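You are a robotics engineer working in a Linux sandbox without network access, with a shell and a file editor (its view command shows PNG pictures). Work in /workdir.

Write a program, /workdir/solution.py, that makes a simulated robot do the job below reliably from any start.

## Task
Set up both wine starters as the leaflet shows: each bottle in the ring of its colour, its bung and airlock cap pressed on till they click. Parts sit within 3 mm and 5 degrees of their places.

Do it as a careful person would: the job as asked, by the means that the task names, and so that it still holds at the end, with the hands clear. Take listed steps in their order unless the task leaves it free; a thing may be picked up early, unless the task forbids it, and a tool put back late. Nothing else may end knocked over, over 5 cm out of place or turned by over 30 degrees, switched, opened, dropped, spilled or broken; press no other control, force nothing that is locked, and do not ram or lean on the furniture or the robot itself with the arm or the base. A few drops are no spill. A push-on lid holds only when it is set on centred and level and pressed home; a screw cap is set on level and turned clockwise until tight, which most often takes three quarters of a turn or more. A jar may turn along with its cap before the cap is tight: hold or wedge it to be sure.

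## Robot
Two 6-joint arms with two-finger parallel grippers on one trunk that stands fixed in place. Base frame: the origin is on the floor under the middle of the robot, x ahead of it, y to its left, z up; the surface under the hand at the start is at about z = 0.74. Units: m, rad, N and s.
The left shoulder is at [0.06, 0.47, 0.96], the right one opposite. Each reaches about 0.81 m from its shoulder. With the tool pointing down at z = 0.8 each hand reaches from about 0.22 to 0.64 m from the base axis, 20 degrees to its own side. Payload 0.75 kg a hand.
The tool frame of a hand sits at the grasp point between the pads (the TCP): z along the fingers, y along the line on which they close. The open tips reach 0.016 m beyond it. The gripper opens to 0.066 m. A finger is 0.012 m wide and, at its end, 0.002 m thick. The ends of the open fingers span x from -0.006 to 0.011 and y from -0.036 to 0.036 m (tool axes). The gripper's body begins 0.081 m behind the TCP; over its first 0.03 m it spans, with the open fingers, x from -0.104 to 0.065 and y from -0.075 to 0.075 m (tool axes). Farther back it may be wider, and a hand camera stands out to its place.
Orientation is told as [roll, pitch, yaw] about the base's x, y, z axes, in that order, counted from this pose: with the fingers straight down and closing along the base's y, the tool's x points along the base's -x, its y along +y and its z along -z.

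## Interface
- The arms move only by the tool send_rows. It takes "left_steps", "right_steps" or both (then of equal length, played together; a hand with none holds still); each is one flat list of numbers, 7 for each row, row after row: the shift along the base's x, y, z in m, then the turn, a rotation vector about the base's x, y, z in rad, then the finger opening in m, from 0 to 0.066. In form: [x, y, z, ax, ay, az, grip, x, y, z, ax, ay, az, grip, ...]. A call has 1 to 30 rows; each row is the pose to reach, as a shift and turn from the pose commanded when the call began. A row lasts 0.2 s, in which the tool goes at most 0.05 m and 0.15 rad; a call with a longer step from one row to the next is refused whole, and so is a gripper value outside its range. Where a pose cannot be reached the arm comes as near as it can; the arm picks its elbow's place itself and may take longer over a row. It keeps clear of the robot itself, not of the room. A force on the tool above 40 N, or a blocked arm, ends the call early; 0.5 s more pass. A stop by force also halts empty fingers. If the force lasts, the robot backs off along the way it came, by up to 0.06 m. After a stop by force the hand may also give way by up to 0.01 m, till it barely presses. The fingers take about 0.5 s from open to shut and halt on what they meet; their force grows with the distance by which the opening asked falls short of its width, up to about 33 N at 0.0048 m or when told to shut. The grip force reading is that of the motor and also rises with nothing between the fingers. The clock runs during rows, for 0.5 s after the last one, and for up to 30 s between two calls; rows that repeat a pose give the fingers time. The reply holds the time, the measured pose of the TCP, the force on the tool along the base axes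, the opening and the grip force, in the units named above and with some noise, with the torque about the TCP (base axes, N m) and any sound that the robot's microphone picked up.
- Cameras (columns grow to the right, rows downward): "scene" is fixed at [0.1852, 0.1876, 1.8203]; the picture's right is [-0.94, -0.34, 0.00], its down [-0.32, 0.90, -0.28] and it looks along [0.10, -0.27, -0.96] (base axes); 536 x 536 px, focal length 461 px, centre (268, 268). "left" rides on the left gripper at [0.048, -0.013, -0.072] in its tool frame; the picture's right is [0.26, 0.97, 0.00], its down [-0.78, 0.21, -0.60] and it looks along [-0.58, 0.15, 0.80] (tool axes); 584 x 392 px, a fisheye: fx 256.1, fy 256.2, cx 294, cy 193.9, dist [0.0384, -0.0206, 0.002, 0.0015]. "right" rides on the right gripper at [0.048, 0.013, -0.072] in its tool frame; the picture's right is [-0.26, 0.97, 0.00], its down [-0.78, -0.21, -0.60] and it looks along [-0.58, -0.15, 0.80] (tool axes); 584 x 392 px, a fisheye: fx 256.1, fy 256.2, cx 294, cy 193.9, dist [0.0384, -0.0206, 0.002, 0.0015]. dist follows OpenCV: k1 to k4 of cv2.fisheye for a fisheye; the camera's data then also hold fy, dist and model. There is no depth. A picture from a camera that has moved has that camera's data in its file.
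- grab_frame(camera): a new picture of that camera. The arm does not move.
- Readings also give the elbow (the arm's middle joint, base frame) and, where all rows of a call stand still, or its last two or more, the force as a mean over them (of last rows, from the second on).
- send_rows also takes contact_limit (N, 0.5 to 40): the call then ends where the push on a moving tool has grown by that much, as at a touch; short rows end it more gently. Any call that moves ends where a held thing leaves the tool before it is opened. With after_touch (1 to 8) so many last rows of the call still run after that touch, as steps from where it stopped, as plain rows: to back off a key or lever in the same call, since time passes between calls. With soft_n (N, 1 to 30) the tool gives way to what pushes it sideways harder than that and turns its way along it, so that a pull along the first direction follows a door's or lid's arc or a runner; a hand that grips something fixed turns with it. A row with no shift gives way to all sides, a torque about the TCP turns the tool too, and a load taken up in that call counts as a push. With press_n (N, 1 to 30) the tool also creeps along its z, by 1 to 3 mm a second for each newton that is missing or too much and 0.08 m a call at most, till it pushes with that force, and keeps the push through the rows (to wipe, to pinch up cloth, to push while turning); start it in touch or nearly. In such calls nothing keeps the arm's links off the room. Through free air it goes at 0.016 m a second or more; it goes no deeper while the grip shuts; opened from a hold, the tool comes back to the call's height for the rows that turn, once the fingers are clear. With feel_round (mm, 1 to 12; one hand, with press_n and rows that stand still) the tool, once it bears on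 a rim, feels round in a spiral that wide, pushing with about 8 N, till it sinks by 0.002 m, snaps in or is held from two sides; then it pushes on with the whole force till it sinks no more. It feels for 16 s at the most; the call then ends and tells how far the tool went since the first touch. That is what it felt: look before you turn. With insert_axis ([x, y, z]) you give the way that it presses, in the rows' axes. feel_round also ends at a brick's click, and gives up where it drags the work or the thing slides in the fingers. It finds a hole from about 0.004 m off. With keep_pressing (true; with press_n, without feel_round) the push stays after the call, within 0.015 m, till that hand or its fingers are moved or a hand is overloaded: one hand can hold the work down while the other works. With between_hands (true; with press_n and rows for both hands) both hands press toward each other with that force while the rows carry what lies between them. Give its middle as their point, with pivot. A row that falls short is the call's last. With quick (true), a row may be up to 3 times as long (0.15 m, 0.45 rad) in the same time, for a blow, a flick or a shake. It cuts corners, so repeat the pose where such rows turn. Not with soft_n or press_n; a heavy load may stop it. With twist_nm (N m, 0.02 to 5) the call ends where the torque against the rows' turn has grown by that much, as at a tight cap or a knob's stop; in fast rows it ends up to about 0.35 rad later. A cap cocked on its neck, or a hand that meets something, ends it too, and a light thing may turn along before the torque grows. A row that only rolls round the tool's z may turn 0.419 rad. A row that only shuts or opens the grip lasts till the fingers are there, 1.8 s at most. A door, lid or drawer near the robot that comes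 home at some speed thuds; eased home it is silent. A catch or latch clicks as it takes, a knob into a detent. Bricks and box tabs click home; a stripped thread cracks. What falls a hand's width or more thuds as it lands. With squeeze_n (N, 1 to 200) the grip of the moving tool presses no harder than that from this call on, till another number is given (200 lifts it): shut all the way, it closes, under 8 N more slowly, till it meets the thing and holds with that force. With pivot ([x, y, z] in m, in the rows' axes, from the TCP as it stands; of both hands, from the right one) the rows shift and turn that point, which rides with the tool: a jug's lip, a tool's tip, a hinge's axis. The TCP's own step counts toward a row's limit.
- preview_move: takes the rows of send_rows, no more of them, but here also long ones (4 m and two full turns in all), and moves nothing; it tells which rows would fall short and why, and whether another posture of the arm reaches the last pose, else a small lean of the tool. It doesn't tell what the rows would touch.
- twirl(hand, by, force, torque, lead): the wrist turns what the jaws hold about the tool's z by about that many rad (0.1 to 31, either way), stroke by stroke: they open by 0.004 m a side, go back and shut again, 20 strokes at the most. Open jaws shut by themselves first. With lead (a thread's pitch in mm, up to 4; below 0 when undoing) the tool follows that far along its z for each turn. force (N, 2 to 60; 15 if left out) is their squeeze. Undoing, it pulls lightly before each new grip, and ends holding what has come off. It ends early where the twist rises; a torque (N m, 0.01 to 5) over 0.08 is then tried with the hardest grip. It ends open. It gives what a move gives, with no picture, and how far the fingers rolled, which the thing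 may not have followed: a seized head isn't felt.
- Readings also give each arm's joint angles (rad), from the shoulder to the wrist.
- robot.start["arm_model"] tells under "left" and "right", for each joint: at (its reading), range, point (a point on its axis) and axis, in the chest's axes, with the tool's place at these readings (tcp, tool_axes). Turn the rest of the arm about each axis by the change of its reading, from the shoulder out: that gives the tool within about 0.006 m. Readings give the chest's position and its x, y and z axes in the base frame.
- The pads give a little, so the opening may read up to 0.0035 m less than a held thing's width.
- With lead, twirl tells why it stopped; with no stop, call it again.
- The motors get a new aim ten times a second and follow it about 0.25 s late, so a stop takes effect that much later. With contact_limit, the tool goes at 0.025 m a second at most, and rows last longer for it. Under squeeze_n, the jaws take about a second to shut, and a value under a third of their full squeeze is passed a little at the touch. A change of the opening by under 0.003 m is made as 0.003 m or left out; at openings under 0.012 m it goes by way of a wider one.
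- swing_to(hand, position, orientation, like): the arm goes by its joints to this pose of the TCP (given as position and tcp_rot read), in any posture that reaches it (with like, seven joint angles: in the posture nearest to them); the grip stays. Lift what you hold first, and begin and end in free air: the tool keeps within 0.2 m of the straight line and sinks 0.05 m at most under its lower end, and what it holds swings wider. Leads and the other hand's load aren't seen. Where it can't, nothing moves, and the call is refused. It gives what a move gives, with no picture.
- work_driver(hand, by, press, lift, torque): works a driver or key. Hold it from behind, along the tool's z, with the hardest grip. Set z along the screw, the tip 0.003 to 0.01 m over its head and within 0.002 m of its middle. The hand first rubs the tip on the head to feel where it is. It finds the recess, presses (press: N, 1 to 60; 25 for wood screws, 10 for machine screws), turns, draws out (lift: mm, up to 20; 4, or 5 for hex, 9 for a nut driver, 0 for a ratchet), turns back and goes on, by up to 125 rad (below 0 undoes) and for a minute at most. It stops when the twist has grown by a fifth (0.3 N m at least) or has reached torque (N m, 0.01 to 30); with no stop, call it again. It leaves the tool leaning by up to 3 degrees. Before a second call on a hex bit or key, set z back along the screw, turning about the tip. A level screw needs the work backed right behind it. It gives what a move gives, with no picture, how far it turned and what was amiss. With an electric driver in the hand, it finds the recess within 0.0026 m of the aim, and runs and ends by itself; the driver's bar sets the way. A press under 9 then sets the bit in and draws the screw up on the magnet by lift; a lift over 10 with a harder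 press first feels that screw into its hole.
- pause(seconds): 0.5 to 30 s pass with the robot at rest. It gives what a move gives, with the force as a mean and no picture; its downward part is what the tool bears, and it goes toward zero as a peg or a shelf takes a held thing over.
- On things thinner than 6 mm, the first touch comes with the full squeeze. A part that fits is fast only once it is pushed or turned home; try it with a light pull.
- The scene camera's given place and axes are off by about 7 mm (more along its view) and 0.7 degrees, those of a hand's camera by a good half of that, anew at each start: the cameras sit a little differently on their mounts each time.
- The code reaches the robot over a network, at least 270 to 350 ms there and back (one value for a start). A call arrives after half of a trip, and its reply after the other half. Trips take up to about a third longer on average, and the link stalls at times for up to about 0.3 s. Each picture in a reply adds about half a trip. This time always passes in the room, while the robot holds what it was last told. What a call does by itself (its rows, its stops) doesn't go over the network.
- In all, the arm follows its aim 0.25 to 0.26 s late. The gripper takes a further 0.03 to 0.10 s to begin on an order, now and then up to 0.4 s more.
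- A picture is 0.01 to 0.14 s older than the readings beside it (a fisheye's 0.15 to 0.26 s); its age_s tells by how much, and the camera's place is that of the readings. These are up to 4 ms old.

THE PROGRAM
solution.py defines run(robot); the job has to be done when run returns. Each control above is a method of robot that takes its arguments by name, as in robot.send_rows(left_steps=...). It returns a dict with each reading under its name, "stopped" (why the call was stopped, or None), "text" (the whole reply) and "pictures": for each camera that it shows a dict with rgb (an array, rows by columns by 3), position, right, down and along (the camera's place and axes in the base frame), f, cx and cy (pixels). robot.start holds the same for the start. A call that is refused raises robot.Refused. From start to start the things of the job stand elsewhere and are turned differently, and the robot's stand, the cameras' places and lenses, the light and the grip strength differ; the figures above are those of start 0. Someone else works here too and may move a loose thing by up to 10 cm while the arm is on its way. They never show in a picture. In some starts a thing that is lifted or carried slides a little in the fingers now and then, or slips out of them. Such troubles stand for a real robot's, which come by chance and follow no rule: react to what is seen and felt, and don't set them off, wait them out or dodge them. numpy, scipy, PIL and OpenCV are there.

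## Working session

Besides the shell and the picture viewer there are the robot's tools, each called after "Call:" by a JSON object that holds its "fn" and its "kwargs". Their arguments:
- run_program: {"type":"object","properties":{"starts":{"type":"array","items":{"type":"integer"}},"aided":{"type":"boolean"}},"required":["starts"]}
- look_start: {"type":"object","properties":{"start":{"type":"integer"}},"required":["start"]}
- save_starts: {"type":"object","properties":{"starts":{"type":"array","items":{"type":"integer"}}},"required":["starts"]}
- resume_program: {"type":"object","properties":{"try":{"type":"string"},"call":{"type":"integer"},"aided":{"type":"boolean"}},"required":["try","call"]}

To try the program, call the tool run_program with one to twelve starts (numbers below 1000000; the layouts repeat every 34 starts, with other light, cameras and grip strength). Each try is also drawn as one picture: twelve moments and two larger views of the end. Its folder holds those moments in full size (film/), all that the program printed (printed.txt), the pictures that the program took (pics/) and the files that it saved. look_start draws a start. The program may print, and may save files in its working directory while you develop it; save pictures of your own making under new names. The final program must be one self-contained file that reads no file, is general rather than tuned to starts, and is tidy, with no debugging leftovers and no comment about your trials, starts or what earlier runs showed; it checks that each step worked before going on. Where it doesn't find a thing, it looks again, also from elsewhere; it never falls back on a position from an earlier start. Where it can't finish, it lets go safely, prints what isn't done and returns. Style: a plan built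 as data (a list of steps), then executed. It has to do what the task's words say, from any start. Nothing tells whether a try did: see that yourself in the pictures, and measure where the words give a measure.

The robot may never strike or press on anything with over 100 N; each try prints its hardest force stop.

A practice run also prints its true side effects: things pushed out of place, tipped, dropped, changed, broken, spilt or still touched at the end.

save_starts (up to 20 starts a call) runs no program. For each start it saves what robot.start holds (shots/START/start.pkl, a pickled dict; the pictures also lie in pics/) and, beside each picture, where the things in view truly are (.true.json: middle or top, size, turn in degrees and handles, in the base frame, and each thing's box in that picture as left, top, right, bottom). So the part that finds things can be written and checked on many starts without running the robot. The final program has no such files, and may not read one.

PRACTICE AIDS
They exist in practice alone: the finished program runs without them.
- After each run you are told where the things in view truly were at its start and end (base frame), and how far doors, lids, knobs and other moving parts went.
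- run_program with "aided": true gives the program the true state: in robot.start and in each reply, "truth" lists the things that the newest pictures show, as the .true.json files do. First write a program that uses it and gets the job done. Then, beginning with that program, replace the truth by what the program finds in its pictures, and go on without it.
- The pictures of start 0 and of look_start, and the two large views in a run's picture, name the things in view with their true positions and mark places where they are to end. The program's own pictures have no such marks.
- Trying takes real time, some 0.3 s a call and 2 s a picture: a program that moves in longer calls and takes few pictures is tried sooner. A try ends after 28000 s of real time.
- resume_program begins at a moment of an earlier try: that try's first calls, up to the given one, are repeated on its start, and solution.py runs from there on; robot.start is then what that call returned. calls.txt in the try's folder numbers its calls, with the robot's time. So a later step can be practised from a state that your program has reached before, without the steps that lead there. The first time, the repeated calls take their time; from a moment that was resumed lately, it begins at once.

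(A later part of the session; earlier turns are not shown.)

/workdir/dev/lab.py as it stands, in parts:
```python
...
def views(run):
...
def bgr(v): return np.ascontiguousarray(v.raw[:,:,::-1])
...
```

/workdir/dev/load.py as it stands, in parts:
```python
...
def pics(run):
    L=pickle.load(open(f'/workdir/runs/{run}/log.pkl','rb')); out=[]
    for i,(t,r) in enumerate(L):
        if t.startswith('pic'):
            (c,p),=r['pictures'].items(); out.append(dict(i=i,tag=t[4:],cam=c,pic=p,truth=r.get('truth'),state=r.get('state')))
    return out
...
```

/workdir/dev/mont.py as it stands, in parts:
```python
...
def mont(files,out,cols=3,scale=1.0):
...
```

```bash
cd /workdir && cat dev/rec.py dev/t_survey.py dev/lab.py dev/vis0.py dev/fing.py dev/lay.py dev/mont.py
```

```text
# ---- development recorder (not part of the final program)
import pickle as _pickle
_LOG = []
class _Recorder:
    def __init__(self, robot):
        self._r = robot; self.start = robot.start; self.Refused = robot.Refused
        _LOG.append(dict(name='start', reply=dict(robot.start)))
    def __getattr__(self, name):
        def call(**kw):
            try: reply = getattr(self._r, name)(**kw)
            except self.Refused as e:
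                _LOG.append(dict(name=name, kw=kw, refused=str(e))); print('REFUSED', name, e); raise
            keep = dict(reply)
            if keep.get('pictures'): keep['pictures'] = {c: dict(p, rgb=cv2.imencode('.png', np.asarray(p['rgb'], np.uint8))[1]) for c, p in keep['pictures'].items()}
            _LOG.append(dict(name=name, kw=kw, reply=keep))
            odd = {k: v for k, v in reply.items() if not k.startswith(('left_', 'right_', 'chest', 'truth', 'pictures', 'text', 'time_s', 'stops so', 'taken', 'head pan')) and 'allow a turn' not in k and v is not None}
            if odd and name != 'preview_move': print('   !!', len(_LOG) - 1, reply.get('time_s'), str(odd)[:260])
            return reply
        return call
_run = run
def run(robot):
    try: _run(_Recorder(robot))
    finally: _pickle.dump(_LOG, open('log.pkl', 'wb'))
SURVEY = [(0.22, 0.31, 1.0, -0.12), (0.20, -0.05, 0.95, 0.22), (0.37, 0.24, 0.6, 0.08), (0.45, 0.20, 1.05, -0.28), (0.48, 0.19, -0.26, 0.02), (0.41, 0.28, -0.8, -0.38), (0.49, 0.40, -1.2, -0.37)]
def station(arm,x,y,twist,pitch,z=1.06):
    s=np.sign(arm.shoulder[1]); p=np.array([x,y*s,z]); return arm.solve(Pose(p,tool_axes(arm.heading(p)+twist*s,pitch)))
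def jmove(arm,q): arm.follow(list(np.linspace(arm.q,q,20)[1:]))
def run(controls):
    robot=Robot(controls); rng=np.random.default_rng(int(controls.start['left_position'][0]*1e4))
    for arm in robot.arms:
        pose=arm.pose()
        q=arm.q.copy()
        while arm.pose(q).p[2]<1.06: q=q+[0,-.02,0,0,.02*(q[4]<2),0]
        jmove(arm,q)
    for arm in robot.arms[::-1]: arm.swing(station(arm,.26,.47,0,0,1.1))
    for arm in robot.arms:
        arm.look()
        for s in SURVEY:
            jmove(arm,station(arm,*s)); _LOG[-1]['aim']=arm.aim; arm.look()
        for k in range(2):
            q=None
            while q is None: q=station(arm,rng.uniform(.3,.5),rng.uniform(-.05,.25),rng.uniform(-.7,.7),rng.uniform(.4,.75))
            jmove(arm,q); _LOG[-1]['aim']=arm.aim; arm.look()
        jmove(arm,station(arm,.26,.47,0,0,1.1))
    robot.grab_frame(camera='scene')
"""offline access to recorded runs"""
import sys,pickle,glob,numpy as np,cv2,time
sys.path.insert(0,'/workdir/dev')
from mont import mont
np.set_printoptions(precision=2,suppress=True,linewidth=200)
import types
S=types.ModuleType('S'); sys.modules['S']=S
for f in sorted(glob.glob('/workdir/src/*.py')): exec(compile(open(f).read(),f,'exec'),S.__dict__)
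def load(run):
    L=pickle.load(open(glob.glob(f'/workdir/runs/{run}/log.pkl')[0],'rb'))
    for e in L[1:]:
        for p in (e.get('reply',{}).get('pictures') or {}).values(): p['rgb']=cv2.imdecode(p['rgb'],1)
    return L
class Fake:
    class Refused(Exception): pass
    def __init__(s,L): s.start=L[0]['reply']
def views(run):
    L=load(run); robot=S.Robot(Fake(L)); V=[]; truth={}
    for i,e in enumerate(L):
        r=e.get('reply') or {}
        if 'left_position' in r: robot.take_in(r)
        for t in r.get('truth') or []:
            if not any(u['name']==t['name'] and np.linalg.norm(np.subtract(u['centre'],t['centre']))<.01 for u in truth.values()): truth[len(truth)]=t
        if e['name']=='grab_frame' and e['kw']['camera'] in('left','right'):
            c=e['kw']['camera']; v=S.View(r['pictures'][c],robot.arms[c=='right']); v.index=i; v.truth=r.get('truth'); v.raw=r['pictures'][c]['rgb']; V.append(v)
    return robot,V,list(truth.values()),L
def bgr(v): return np.ascontiguousarray(v.raw[:,:,::-1])
SURVEYS=['012_start25','012_start3']+[f'013_start{i}' for i in(0,6,7,8,20,23,29,31)]
import numpy as np, cv2
from scipy.spatial.transform import Rotation as Rot
UP=np.array([0,0,1.])
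def unit(v): v=np.asarray(v,float); return v/np.linalg.norm(v,axis=-1,keepdims=True)
def turn(rv): return Rot.from_rotvec(rv).as_matrix()
class View:
    def __init__(s,pic):
        s.pic=pic; s.rgb=np.asarray(pic['rgb'],np.float32); s.p=np.array(pic['position'],float)
        s.R=Rot.from_matrix(np.c_[pic['right'],pic['down'],pic['along']]).as_matrix()
        s.f=np.array([pic['f'],pic.get('fy',pic['f'])]); s.c=np.array([pic['cx'],pic['cy']],float); s.k=pic.get('dist')
        s.soft=cv2.GaussianBlur(s.rgb,(0,0),.6)
    def project(s,P,p=None,R=None):
        C=(np.asarray(P)-(s.p if p is None else p))@(s.R if R is None else R)
        if s.k is None: return s.c+s.f*C[...,:2]/C[...,2:]
        rho=np.hypot(C[...,0],C[...,1])+1e-12; t=np.arctan2(rho,C[...,2]); t2=t*t; k=s.k
        return s.c+s.f*C[...,:2]*(t*(1+t2*(k[0]+t2*(k[1]+t2*(k[2]+t2*k[3]))))/rho)[...,None]
    def rays(s,uv):
        m=(np.asarray(uv,float)-s.c)/s.f
        if s.k is None: return unit(np.concatenate([m,np.ones_like(m[...,:1])],-1))@s.R.T
        d=np.linalg.norm(m,axis=-1)+1e-12; t=d.copy(); k=s.k
        for _ in range(8): t2=t*t; t=d/(1+t2*(k[0]+t2*(k[1]+t2*(k[2]+t2*k[3]))))
        return np.concatenate([m*(np.sin(t)/d)[...,None],np.cos(t)[...,None]],-1)@s.R.T
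    def onplane(s,uv,z):
        r=s.rays(uv); return s.p+r*((z-s.p[2])/r[...,2])[...,None]
    def sample(s,img,uv):
        uv=np.asarray(uv,np.float32); return cv2.remap(img,uv[...,0],uv[...,1],cv2.INTER_LINEAR,borderMode=cv2.BORDER_REPLICATE)
    def virtual(s,target,up=UP,half=.03,n=500):
        z=unit(target-s.p); x=unit(np.cross(z,up)); y=np.cross(z,x)
        g=np.linspace(-half,half,n); P=target+g[None,:,None]*x+g[:,None,None]*y
        uv=s.project(P).astype(np.float32)
        return cv2.remap(s.rgb,uv[...,0],uv[...,1],cv2.INTER_CUBIC).clip(0,255).astype(np.uint8)[...,::-1].copy()

def frame(a):
    x=unit(np.cross([0.3,1,0.1] if abs(a[1])<.9 else [1,0,0],a)); return x,np.cross(a,x)
def hidden(X,eye,foot,a,solids):
    """whether the sight line from X to the eye passes through one of the cylinders (z0,z1,r)"""
    d=eye-X; o=X-foot; oz=o@a; dz=d@a; dz=np.where(abs(dz)<1e-9,1e-9,dz); op=o-oz[:,None]*a; dp=d-dz[:,None]*a
    out=np.zeros(len(X),bool); tm=-(op*dp).sum(1)/((dp*dp).sum(1)+1e-12)
    for z0,z1,r in solids:
        ta=(z0+2e-5-oz)/dz; tb=(z1-2e-5-oz)/dz; lo=np.maximum(np.minimum(ta,tb),0); hi=np.minimum(np.maximum(ta,tb),1)
        t=np.clip(tm,lo,hi); out|=(lo<hi)&(np.linalg.norm(op+t[:,None]*dp,axis=1)<r-2e-5)
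    return out
def circle(foot,a,z,r,n):
    x,y=frame(a); t=np.arange(n)*2*np.pi/n; e=np.cos(t)[:,None]*x+np.sin(t)[:,None]*y
    return foot+z*a+r*e,np.cross(a,e),e
def flanks(foot,a,z0,z1,r,eye,n):
    d=eye-foot; d=d-a*(d@a); D=np.linalg.norm(d)
    if D<=r*1.02: return np.zeros((0,3)),np.zeros((0,3)),np.zeros((0,3))
    u=d/D; w=np.cross(a,u); c=r/D; s=np.sqrt(1-c*c); z=z0+(z1-z0)*(np.arange(n)+.5)/n
    e=np.repeat([c*u+s*w,c*u-s*w],n,0)
    return foot+np.tile(z,2)[:,None]*a+r*e,np.tile(a,(2*n,1)),e
def normals(v,X,T,E,**k):
    uv=v.project(X,**k); t=unit(v.project(X+1e-4*T,**k)-uv); n=np.c_[t[:,1],-t[:,0]]
    n*=np.where(((v.project(X+1e-4*E,**k)-uv)*n).sum(1)<0,-1,1)[:,None]
    return uv,n
def peaks(v,uv,n,reach,img=None,sign=0):
    """offset along the normal and strength of the best edge"""
    s=np.arange(-reach-1,reach+1.01,.5); P=v.sample(v.soft if img is None else img,uv[:,None]+s[None,:,None]*n[:,None])
    G=P[:,2:]-P[:,:-2]; s=s[1:-1]
    G=np.linalg.norm(G,axis=2) if G.ndim==3 else (np.abs(G) if np.ndim(sign)==0 and sign==0 else G*np.reshape(sign,(-1,1)))
    top=(G[:,1:-1]>=G[:,:-2])&(G[:,1:-1]>G[:,2:]); W=np.where(top,G[:,1:-1],0)*np.exp(-.5*(s[1:-1]/reach)**2)
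    i=W.argmax(1)+1; k=np.arange(len(uv)); a,b,c=G[k,i-1],G[k,i],G[k,i+1]
    return s[i]+.25*(a-c)/np.minimum(a-2*b+c,-1e-6),np.where(W.max(1)>0,b,0)
import sys; sys.path.insert(0,'/workdir/dev')
from load import *
from vis0 import *
from scipy.optimize import least_squares
def toolview(pic,st,h):
    v=View(pic); p=np.array(st[h+'_position']); R=rot_of(st[h+'_tcp_rot']); v.p=R.T@(v.p-p); v.R=R.T@v.R; return v
P=[p for p in pics('007_start24') if p['tag']=='fingers']
v=toolview(P[0]['pic'],P[0]['state'],'left')
allv=[]
for i in range(34):
    s=pickle.load(open(f'shots/{i}/start.pkl','rb'))
    for h in SH: allv.append((h,toolview(s['pictures'][h],s,h),s[h+'_finger_gap'],i))
NOM={}
for h in SH:
    ps=np.array([w.p for hh,w,_,_ in allv if hh==h]); Rs=Rot.from_matrix([w.R for hh,w,_,_ in allv if hh==h]); NOM[h]=(ps.mean(0),Rs.mean().as_matrix())
    print(h,ps.mean(0)*1e3,ps.std(0)*1e3,np.degrees((Rs*Rs.mean().inv()).as_rotvec().std(0))); print(np.round(NOM[h][1].T,4).tolist())
obs={(.066,-1):[(197,129),(196,153),(110,146.5),(118.7,329)],(.066,1):[(367.4,169),(357.8,188.7),(470,240),(376,329)],(.035,-1):[(237.4,137.4),(235.2,159.6),(110,170.4),(172,329)],(.035,1):[(331.3,159.6),(322,180),(421,221.7),(331.7,329)]}
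def ends(m,gap,s):  # A(outer tip), C(outer base), A2, B, D(far base)
    Q=m.reshape(-1,3).copy(); Q[:,1]=s*(Q[:,1]+gap/2); return Q
def r0(x):
    o=[]
    for (g,s),uv in obs.items():
        Q=ends(x[:15],g,s); p=v.p+x[15:]; ry=v.rays(uv)
        for a,b,ks in((0,1,(0,2)),(2,3,(0,1)),(3,4,(1,3))):
            n=unit(np.cross(Q[a]-p,Q[b]-p)); o+=[n@ry[k]*256 for k in ks]
    return np.r_[o,(x-x0)/np.r_[[.002,.001,1e-4,.01,.01,1e-4,.002,1e-4,1e-4,.002,1e-4,1e-4,.01,.01,1e-4],[.004]*3]]
x0=np.array([.005,.002,.016,.02,.012,-.012,.005,0,.016,-.006,0,.016,-.015,.001,-.025,0,0,0])
x=least_squares(r0,x0,x_scale=.001).x; print(x*1e3)
m=x[:15]
def pts(m,gap):
    X=[];T=[];E=[]
    for s in(-1,1):
        Q=ends(m,gap,s)
        for a,b,n,lo,hi,e in((0,1,12,.1,1,[1,s*.5,.5]),(2,3,6,.2,.8,[0,-s,1]),(3,4,14,.06,1,[-1,-s*.5,0])):
            X.append(Q[a]+(Q[b]-Q[a])*np.linspace(lo,hi,n)[:,None]);T.append(np.tile(unit(Q[b]-Q[a]),(n,1)));E.append(np.tile(unit(e),(n,1)))
    return np.vstack(X),np.vstack(T),np.vstack(E)
cams=[]
for name in['007_start24','007_start19','007_start42']:
    for h in SH:
        Q=[p for p in pics(name) if p['cam']==h]
        vs=[(toolview(p['pic'],p['state'],h),p['state'][h+'_finger_gap']) for p in [p for p in Q if p['tag']=='fingers'][:3]+[p for p in Q if p['tag']=='view'][:3]]
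        cams.append((h,vs,name))
cams+=[(h,[(w,g)],i) for h,w,g,i in allv]
for h,vs,_ in cams:
    for w,g in vs: w.p,w.R=NOM[h]; w.lum=np.log(w.soft.mean(2)+8)
def pose(w,x): return dict(p=w.p+x[:3],R=turn(x[3:])@w.R)
def coarse(vs):
    w,g=vs[0]; X,T,E=pts(m,g); gx=cv2.Sobel(cv2.GaussianBlur(w.lum,(0,0),1.5),cv2.CV_32F,1,0);gy=cv2.Sobel(cv2.GaussianBlur(w.lum,(0,0),1.5),cv2.CV_32F,0,1)
    G=np.stack(np.meshgrid(*[np.arange(-10,10.1,.8)*1e-3]*2,np.arange(-15,15.1,1.5)*1e-3),-1).reshape(-1,3)@w.R.T
    uv,n=normals(w,X,T,E); U=w.project(X[None]-G[:,None]); sc=np.clip(w.sample(gx,U)*n[:,0]+w.sample(gy,U)*n[:,1],-.6,.6).sum(1)
    return np.r_[G[sc.argmax()],0,0,0]
xs=np.array([coarse(vs) for h,vs,_ in cams]); m0=m.copy(); pm=np.array([.003,.003,1e-6,.01,.01,1e-6,.003,1e-5,1e-5,.003,1e-5,1e-5,.01,.01,1e-6])
for reach in(5,4,3,2,2,1.5,1.5):
    N=15+6*len(cams);H=np.zeros((N,N));b=np.zeros(N);rs=[]
    for j,(h,vs,_) in enumerate(cams):
        for w,g in vs:
            X,T,E=pts(m,g); uv,n=normals(w,X,T,E,**pose(w,xs[j])); d,s=peaks(w,uv,n,reach,w.soft.mean(2),1); k=s>3
            J=[((w.project(pts(m+np.eye(15)[i]*1e-6,g)[0],**pose(w,xs[j]))-uv)*n).sum(1)/1e-6 for i in range(15)]+[((w.project(X,**pose(w,xs[j]+np.eye(6)[i]*1e-6))-uv)*n).sum(1)/1e-6 for i in range(6)]
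            J=np.array(J).T; W=k/(1+(d/(reach/3))**2)/.4**2; idx=np.r_[np.arange(15),15+6*j+np.arange(6)]
            H[np.ix_(idx,idx)]+=J.T@(J*W[:,None]); b[idx]+=J.T@(W*d); rs.append(np.median(abs(d[k])))
    pr=np.r_[pm,np.tile([.003,.003,.005,.005,.005,.005],len(cams))]; cur=np.r_[m-m0,xs.ravel()]
    s=np.linalg.solve(H+np.diag(1/pr**2),b-cur/pr**2); m=m+s[:15]; xs+=s[15:].reshape(-1,6); print(reach,np.median(rs),np.max(rs))
print(np.round(m.reshape(-1,3)*1e3,2).tolist())
C=np.sqrt(np.diag(np.linalg.inv(H+np.diag(1/pr**2))))[15:].reshape(-1,6)
for j in range(8): print(cams[j][0],cams[j][2],xs[j,:3]*1e3,np.degrees(xs[j,3:]),'sd',C[j,:3]*1e3)
for h in SH:
    a=np.array([x for x,c in zip(xs,cams) if c[0]==h]); cam=a[:,:3]@NOM[h][1]; print(h,'mean',a[:,:3].mean(0)*1e3,'std cam axes',cam.std(0)*1e3,'max',abs(cam).max(0)*1e3,np.degrees(a[:,3:].std(0)))
import json,sys
for i in map(int,sys.argv[1:]):
    T={}
    for c in('scene','left','right'):
        for t in json.load(open(f'shots/{i}/pics/000_{c}.true.json'))['things']: T.setdefault((t['name'],tuple(t['centre'])),t)
    print(i,'; '.join(f"{t['name'].replace(' starter bottle','').replace('airlock ','').replace('bored ','')} {t['centre'][0]:.2f},{t['centre'][1]:.2f}"+(f" y{t['yaw']:.0f}" if 'bo' in t['name'] and 'bottle b' in t['name'] or 'block' in t['name'] else '')+(f" T{t['tilt']}" if t['tilt'] else '') for t in sorted(T.values(),key=lambda t:t['name'])))
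import sys,cv2,numpy as np
def mont(files,out,cols=3,scale=1.0):
    ims=[]
    for f in files:
        im=cv2.imread(f) if isinstance(f,str) else f
        if isinstance(f,str): cv2.putText(im,f.split('/')[-1][:-4],(4,14),0,.5,(0,255,255),1)
        if scale!=1: im=cv2.resize(im,None,fx=scale,fy=scale,interpolation=cv2.INTER_CUBIC if scale>1 else cv2.INTER_AREA)
        ims.append(im)
    H=max(i.shape[0] for i in ims);W=max(i.shape[1] for i in ims)
    ims=[cv2.copyMakeBorder(i,0,H-i.shape[0],0,W-i.shape[1],0) for i in ims]
    while len(ims)%cols: ims.append(np.zeros_like(ims[0]))
    cv2.imwrite(out,np.vstack([np.hstack(ims[j:j+cols]) for j in range(0,len(ims),cols)]))
if __name__=='__main__': mont(sys.argv[4:],sys.argv[1],int(sys.argv[2]),float(sys.argv[3]))
```

```bash
cd /workdir && cat > dev/x1.py <<'E'
from lab import *
robot,V,truth,L=views('013_start20')
for t in truth: print({k:v for k,v in t.items() if k not in('box',)})
mont([bgr(v) for v in V[1:8]+V[11:18]]+[bgr(V[8])],'/workdir/v/m.png',3,1.0)
E
cd dev && python x1.py; cat ../shots/20/pics/000_scene.true.json | head -c 1500
```

```text
{'name': 'bottle board', 'centre': [0.409, 0.056, 0.756], 'size': [0.27, 0.12, 0.032], 'yaw': -78.0, 'tilt': 0, 'foot_top_z': [0.74, 0.772]}
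{'name': 'plum starter bottle', 'centre': [0.244, 0.093, 0.819], 'size': [0.068, 0.068, 0.158], 'yaw': -96.0, 'tilt': 0, 'foot_top_z': [0.74, 0.898]}
{'name': 'airlock', 'centre': [0.595, -0.308, 0.779], 'size': [0.035, 0.035, 0.078], 'yaw': 101.0, 'tilt': 0, 'foot_top_z': [0.74, 0.818]}
{'name': 'airlock bell', 'centre': [0.319, -0.168, 0.755], 'size': [0.022, 0.022, 0.03], 'yaw': -48.0, 'tilt': 0, 'foot_top_z': [0.74, 0.77]}
{'name': 'apple starter bottle', 'centre': [0.341, 0.29, 0.819], 'size': [0.068, 0.068, 0.158], 'yaw': 147.0, 'tilt': 0, 'foot_top_z': [0.74, 0.898]}
{'name': 'airlock', 'centre': [0.265, -0.19, 0.779], 'size': [0.035, 0.035, 0.078], 'yaw': 104.0, 'tilt': 0, 'foot_top_z': [0.74, 0.818]}
{'name': 'airlock bell', 'centre': [0.689, -0.168, 0.755], 'size': [0.022, 0.022, 0.03], 'yaw': 177.0, 'tilt': 0, 'foot_top_z': [0.74, 0.77]}
{'name': 'bored bung', 'centre': [0.563, 0.241, 0.754], 'size': [0.039, 0.037, 0.029], 'yaw': -16.0, 'tilt': 0, 'foot_top_z': [0.74, 0.769]}
{'name': 'airlock cap', 'centre': [0.428, -0.392, 0.746], 'size': [0.043, 0.043, 0.012], 'yaw': -141.0, 'tilt': 0, 'foot_top_z': [0.74, 0.752]}
{'name': 'bored bung', 'centre': [0.254, -0.07, 0.754], 'size': [0.039, 0.037, 0.029], 'yaw': 78.0, 'tilt': 0, 'foot_top_z': [0.74, 0.769]}
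{'name': 'airlock cap', 'centre': [0.246, -0.385, 0.746], 'size': [0.043, 0.043, 0.012], 'yaw': 175.0, 'tilt': 0, 'foot_top_z': [0.74, 0.752]}
{'name': 'drilled block', 'centre': [0.485, -0.275, 0.754], 'size': [0.12, 0.056, 0.028], 'yaw': -90.0, 'tilt': 0, 'foot_top_z': [0.74, 0.768]}
{'name': 'starters leaflet', 'centre': [0.725, 0.089, 0.873], 'size': [0.42, 0.193, 0.265], 'yaw': -90.0, 'tilt': 0, 'foot_top_z': [0.74, 1.005]}
{"time_s": 0.0, "things": [{"name": "bottle board", "centre": [0.409, 0.056, 0.756], "size": [0.27, 0.12, 0.032], "yaw": -78.0, "tilt": 0, "foot_top_z": [0.74, 0.772], "box": [125, 285, 276, 374]}, {"name": "plum starter bottle", "centre": [0.244, 0.093, 0.819], "size": [0.068, 0.068, 0.158], "yaw": -96.0, "tilt": 0, "foot_top_z": [0.74, 0.898], "box": [152, 383, 197, 434]}, {"name": "airlock", "centre": [0.595, -0.308, 0.779], "size": [0.035, 0.035, 0.078], "yaw": 101.0, "tilt": 0, "foot_top_z": [0.74, 0.818], "box": [376, 213, 397, 242]}, {"name": "airlock bell", "centre": [0.319, -0.168, 0.755], "size": [0.022, 0.022, 0.03], "yaw": -48.0, "tilt": 0, "foot_top_z": [0.74, 0.77], "box": [314, 363, 327, 379]}, {"name": "apple starter bottle", "centre": [0.341, 0.29, 0.819], "size": [0.068, 0.068, 0.158], "yaw": 147.0, "tilt": 0, "foot_top_z": [0.74, 0.898], "box": [42, 334, 92, 384]}, {"name": "airlock", "centre": [0.265, -0.19, 0.779], "size": [0.035, 0.035, 0.078], "yaw": 104.0, "tilt": 0, "foot_top_z": [0.74, 0.818], "box": [325, 382, 347, 409]}, {"name": "airlock bell", "centre": [0.689, -0.168, 0.755], "size": [0.022, 0.022, 0.03], "yaw": 177.0, "tilt": 0, "foot_top_z": [0.74, 0.77], "box": [306, 187, 318, 203]}, {"name": "bored bung", "centre": [0.563, 0.241, 0.754], "size": [0.039, 0.037, 0.029], "yaw": -16.0, "tilt": 0, "foot_top_z": [0.74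, 0.769], "box": [96, 242, 115, 262]}, {"name": "airlock cap", "centre": [0.428, -0.392, 0.746], "size": [0.043, 0.043, 0.012], "yaw
```

View /workdir/v/m.png

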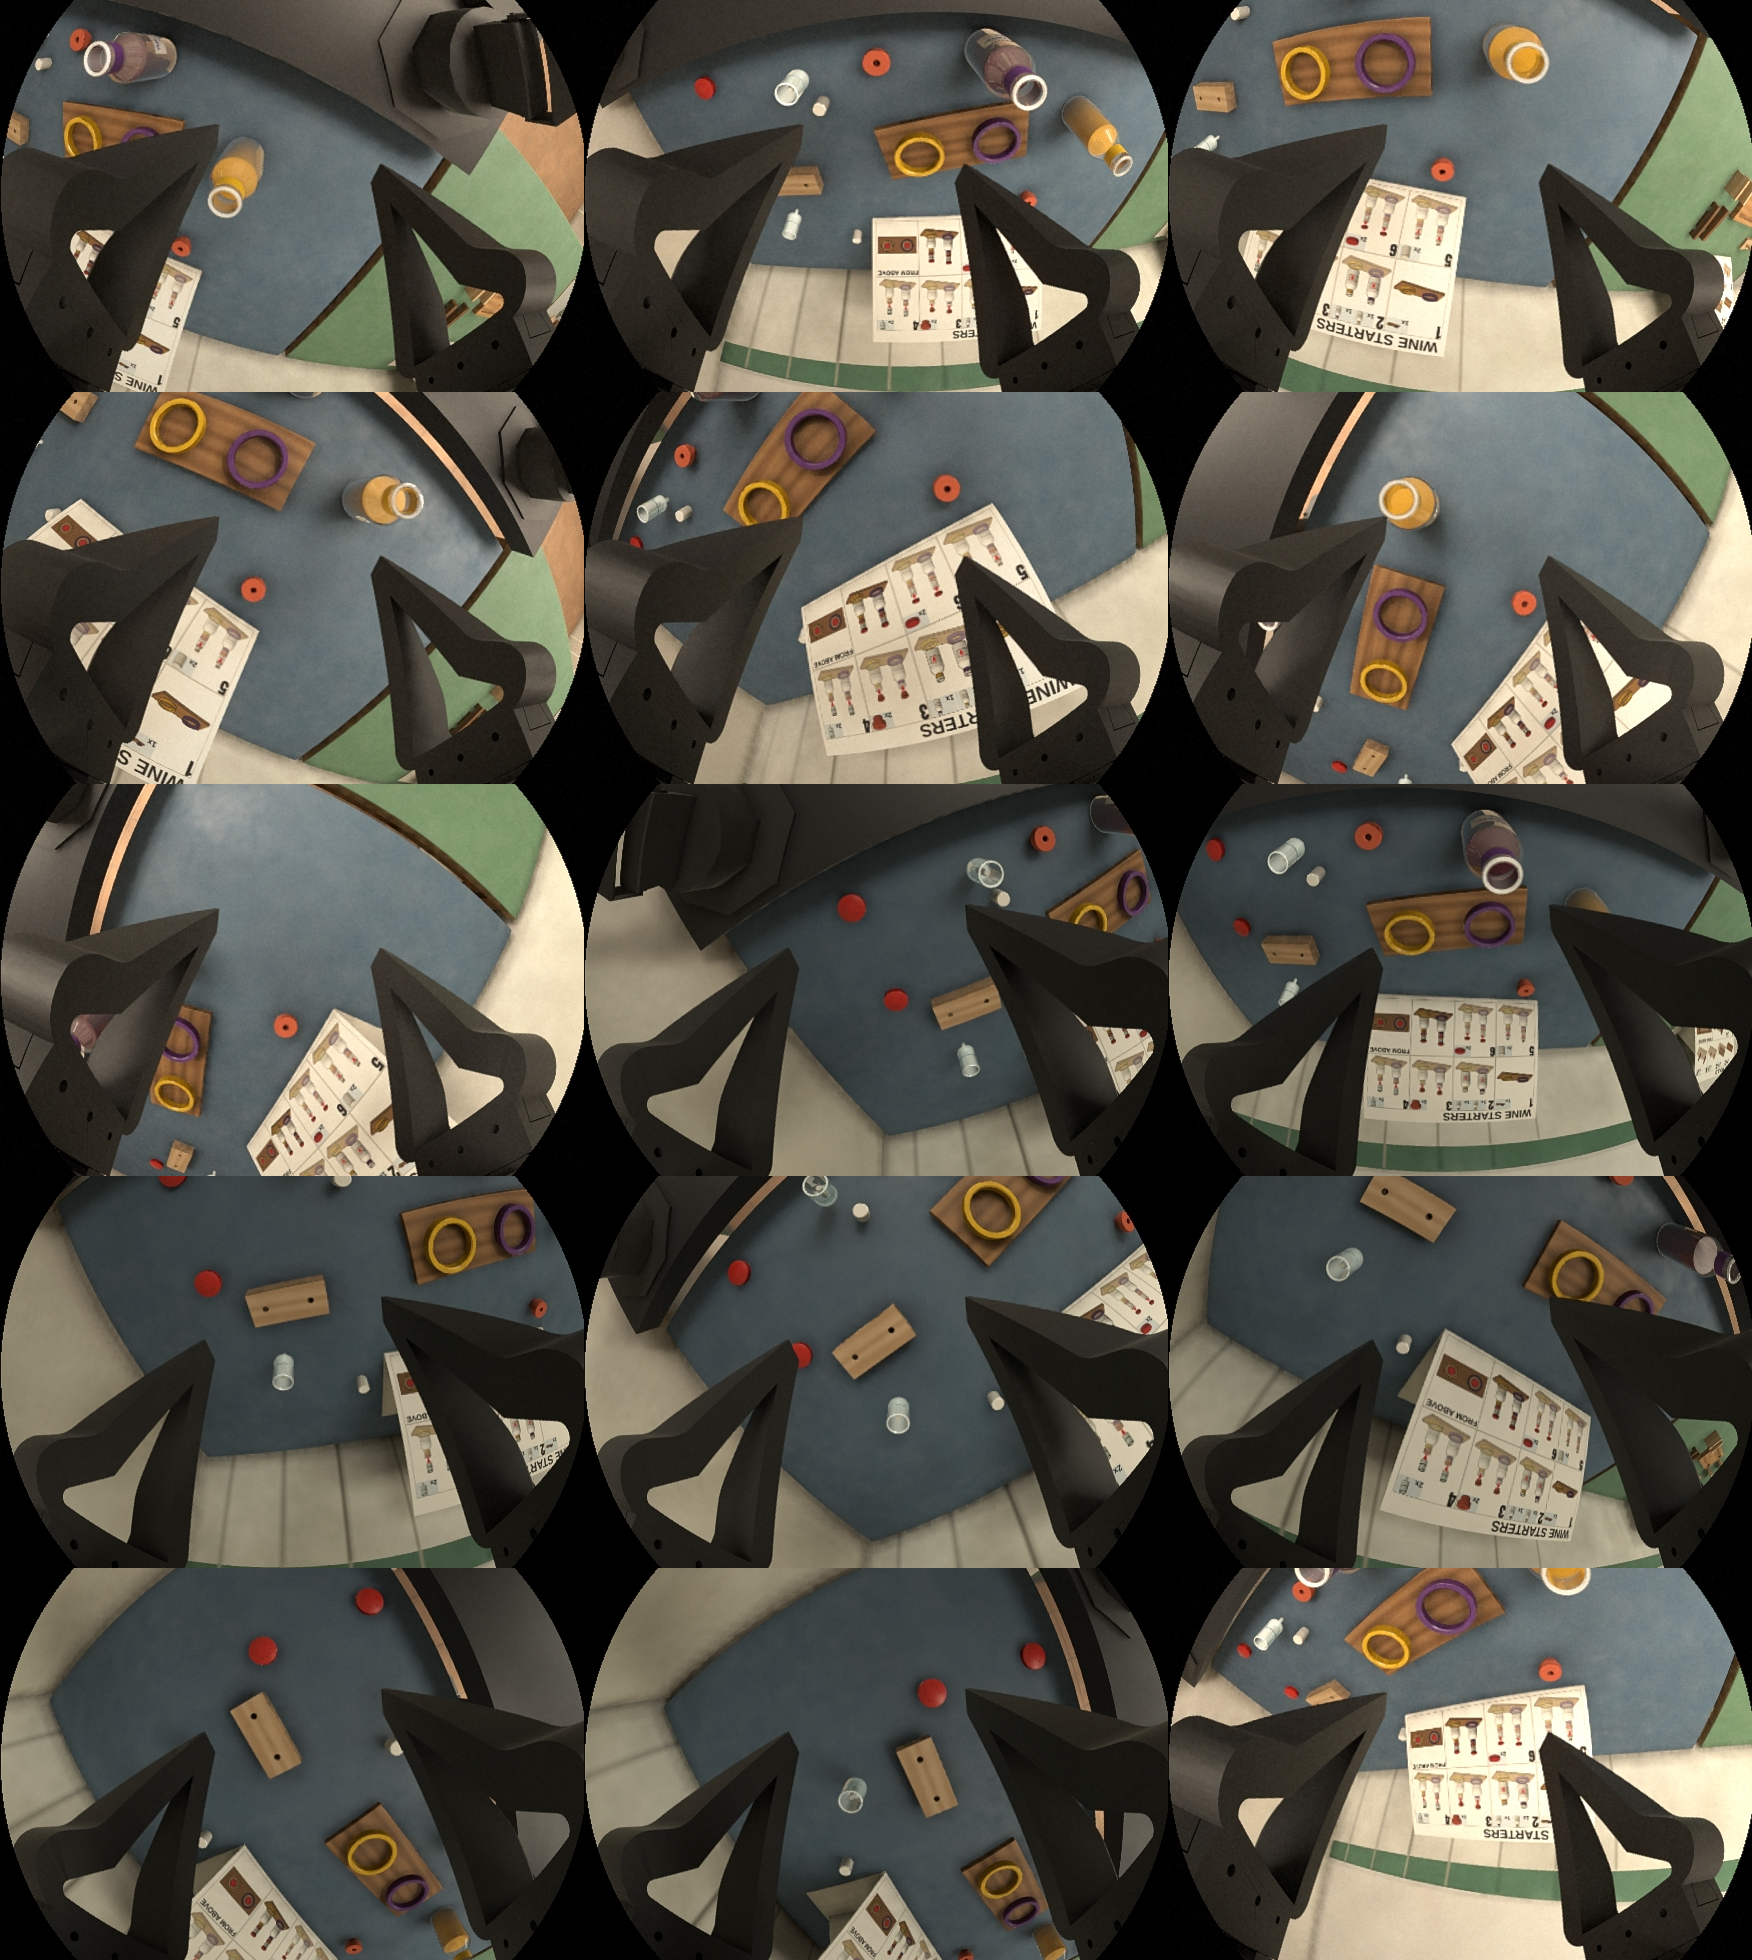

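```bash
cd /workdir && cat dev/load.py dev/show.py dev/zoom.py; cd dev; python - <<'E'
import os; os.chdir('/workdir')
from load import *
for n in ['006_start24','008_start19','009_start24']:
    P=pics(n); print(n,[(i,p['cam'][0],p['tag']) for i,p in enumerate(P)])
E
```

```text
import sys; sys.path.insert(0,'/workdir/dev')
from kin0 import *
import cv2
from mont import mont
np.set_printoptions(precision=3,suppress=True,linewidth=200)
def pics(run):
    L=pickle.load(open(f'/workdir/runs/{run}/log.pkl','rb')); out=[]
    for i,(t,r) in enumerate(L):
        if t.startswith('pic'):
            (c,p),=r['pictures'].items(); out.append(dict(i=i,tag=t[4:],cam=c,pic=p,truth=r.get('truth'),state=r.get('state')))
    return out
def bgr(p): return p['rgb'][:,:,::-1].copy()
import sys; sys.path.insert(0,'/workdir/dev')
from load import *
run=sys.argv[1]; cols=int(sys.argv[2]); sc=float(sys.argv[3]); box=sys.argv[4]
P=pics(run); ims=[]
for k in map(int,sys.argv[5:]):
    im=bgr(P[k]['pic'])
    if box!='-': x0,y0,x1,y1=map(int,box.split(',')); im=im[y0:y1,x0:x1]
    im=cv2.resize(im,None,fx=sc,fy=sc,interpolation=cv2.INTER_CUBIC if sc>1 else cv2.INTER_AREA); cv2.putText(im,f"{k} {P[k]['tag']}",(3,12),0,.45,(0,255,255),1); ims.append(im)
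mont(ims,'v/m.png',cols)
import sys; sys.path.insert(0,'/workdir/dev')
from load import *
from vis0 import *
def zoom(p,name,half,n=420,near=None):
    v=View(p['pic']); T=[t for t in p['truth'] if t['name']==name]
    t=min(T,key=lambda t:np.linalg.norm(np.array(t['centre'])-(v.p if near is None else near)))
    im=v.virtual(np.array(t['centre']),half=half,n=n); im=(255*(im/255.)**.75).astype(np.uint8)
    cv2.putText(im,f"{p['tag']} {np.linalg.norm(v.p-t['centre']):.3f}",(3,12),0,.45,(0,255,255),1); return im
if __name__=='__main__':
    P=pics('006_start24'); Q=pics('009_start24'); S=pics('008_start19')
    ims=[zoom(P[k],n,h) for k,n,h in[(5,'airlock',.055),(6,'airlock',.055),(12,'airlock bell',.03),(20,'airlock cap',.035),(26,'bored bung',.03),(27,'bored bung',.03)]]
    ims+=[zoom(S[k],'bored bung',.035) for k in(16,18)]+[zoom(Q[5],'apple starter bottle',.11),zoom(S[5],'plum starter bottle',.11),zoom(Q[34],'apple starter bottle',.11),zoom(Q[13],'apple starter bottle',.11)]
    mont(ims,'v/m.png',4)Traceback (most recent call last):
  File "<stdin>", line 2, in <module>
ModuleNotFoundError: No module named 'load'
```

```bash
cd /workdir && PYTHONPATH=dev python - <<'E'
from load import *
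for n in ['006_start24','008_start19','009_start24']:
    P=pics(n); print(n,' '.join(f"{i}:{p['cam'][0]}:{p['tag']}" for i,p in enumerate(P)))
E
python dev/zoom.py
```

```text
Traceback (most recent call last):
  File "<stdin>", line 1, in <module>
  File "/workdir/dev/load.py", line 3, in <module>
    import cv2
ModuleNotFoundError: No module named 'cv2'
```

View /workdir/v/m.png

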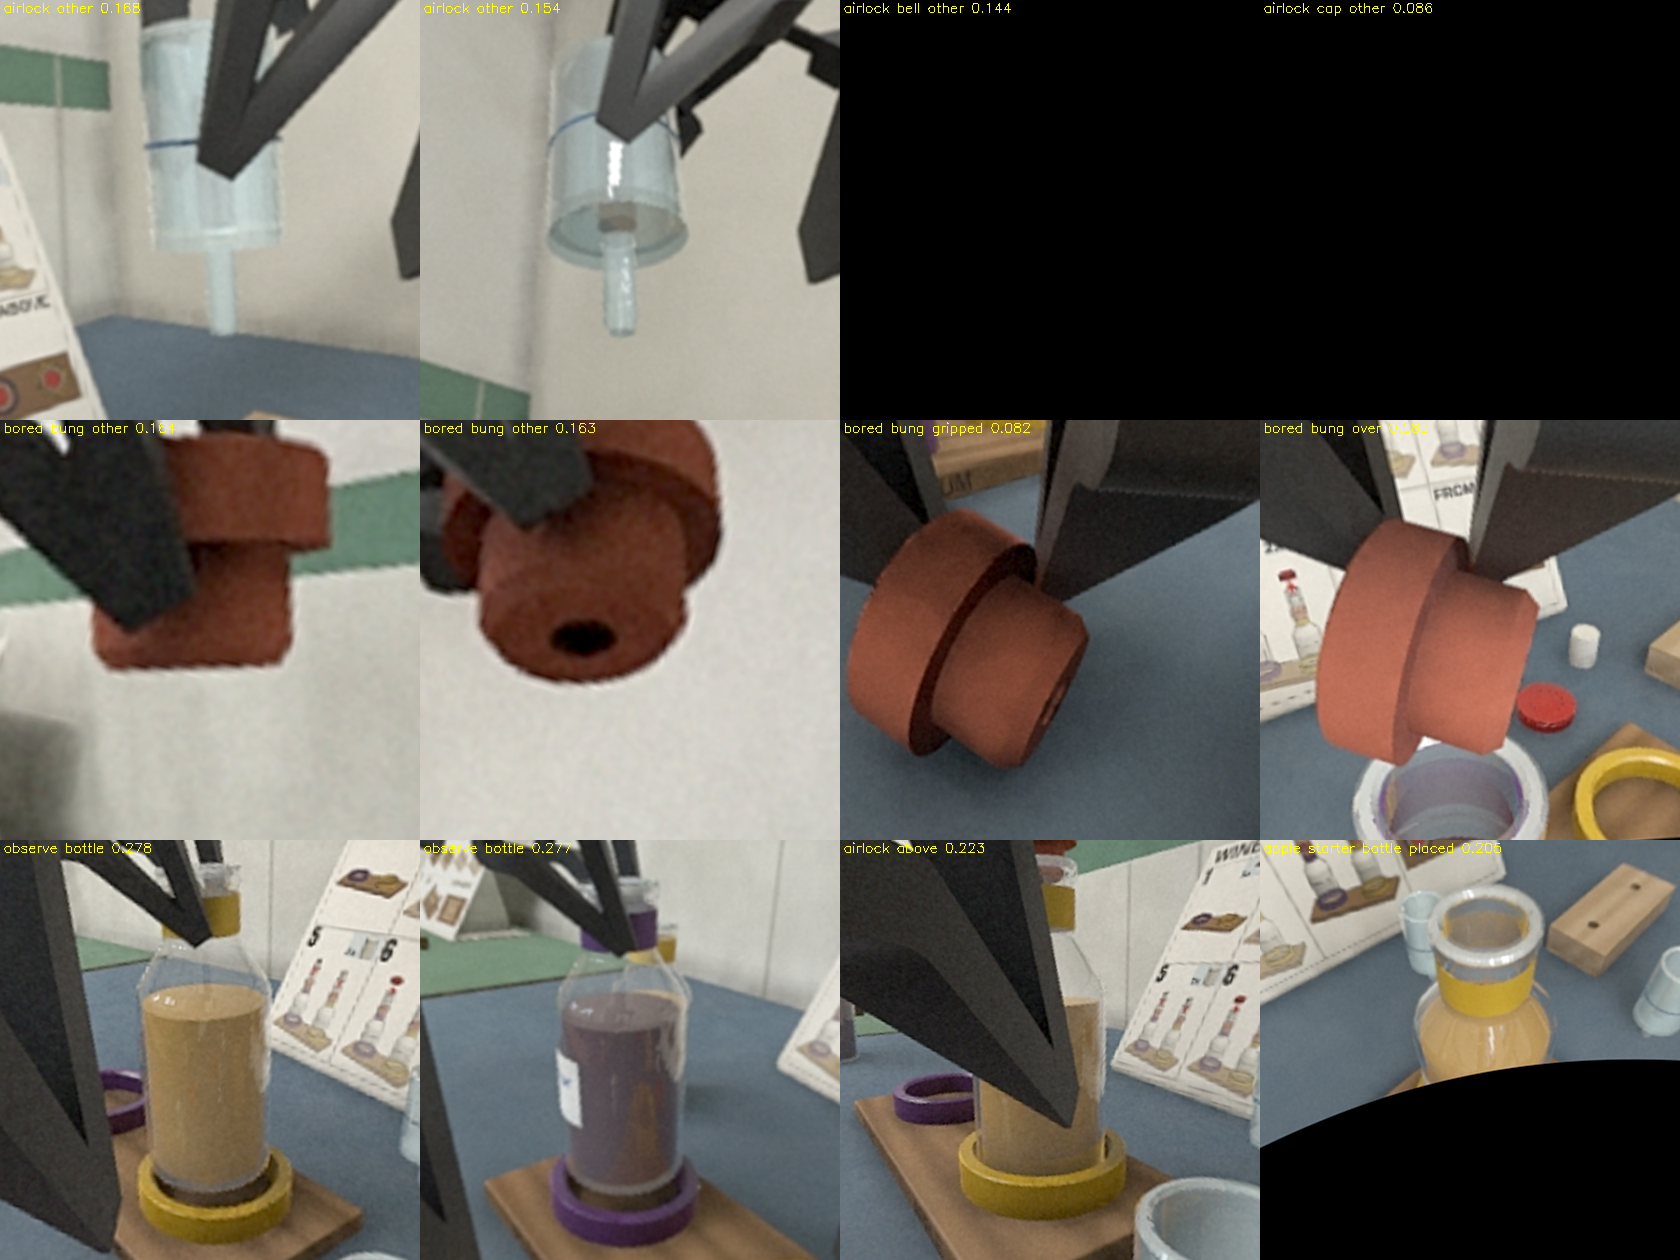

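```bash
cd /workdir && python - <<'E'
import sys; sys.path.insert(0,'dev')
from load import *
for n in ['006_start24','009_start24']:
    P=pics(n); print(n,' '.join(f"{i}:{p['cam'][0]}:{p['tag']}" for i,p in enumerate(P)))
E
python dev/show.py 009_start24 3 1 - 18 20 21 22 28 30 31 32 33 35 36 37
```

```text
006_start24 0:r:airlock above 1:r:airlock near 2:r:airlock around 3:r:airlock gripped 4:r:airlock lifted 5:l:airlock other 6:l:airlock other 7:r:airlock bell above 8:r:airlock bell near 9:r:airlock bell around 10:r:airlock bell gripped 11:r:airlock bell lifted 12:l:airlock bell other 13:l:airlock bell other 14:r:airlock cap above 15:r:airlock cap near 16:r:airlock cap around 17:r:airlock cap gripped 18:r:airlock cap lifted 19:l:airlock cap other 20:l:airlock cap other 21:l:bored bung above 22:l:bored bung near 23:l:bored bung around 24:l:bored bung gripped 25:l:bored bung lifted 26:r:bored bung other 27:r:bored bung other 28:s:pic
009_start24 0:l:apple starter bottle above 1:l:apple starter bottle around 2:l:apple starter bottle gripped 3:l:apple starter bottle over 4:l:apple starter bottle over 5:r:observe bottle 6:l:apple starter bottle down 7:l:apple starter bottle down 8:l:apple starter bottle down 9:l:apple starter bottle down 10:r:observe bottle 11:l:apple starter bottle released 12:l:apple starter bottle after 13:l:apple starter bottle placed 14:l:bored bung above 15:l:bored bung around 16:l:bored bung gripped 17:l:bored bung over 18:l:bored bung over 19:l:bored bung over 20:l:bored bung close 21:l:bored bung close 22:l:bored bung press 23:l:bored bung press 24:l:bored bung press 25:l:bored bung press 26:l:bored bung press 27:l:bored bung press 28:l:bored bung press 29:l:bored bung press 30:l:bored bung press 31:l:bored bung press 32:l:bored bung released 33:l:bored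 bung after 34:r:airlock above 35:r:airlock around 36:r:airlock gripped 37:r:airlock over 38:r:airlock over 39:r:airlock over 40:r:airlock over 41:r:airlock close 42:r:airlock close 43:r:airlock press 44:r:airlock press 45:r:airlock press 46:r:airlock press 47:r:airlock released 48:r:airlock after 49:r:airlock placed
```

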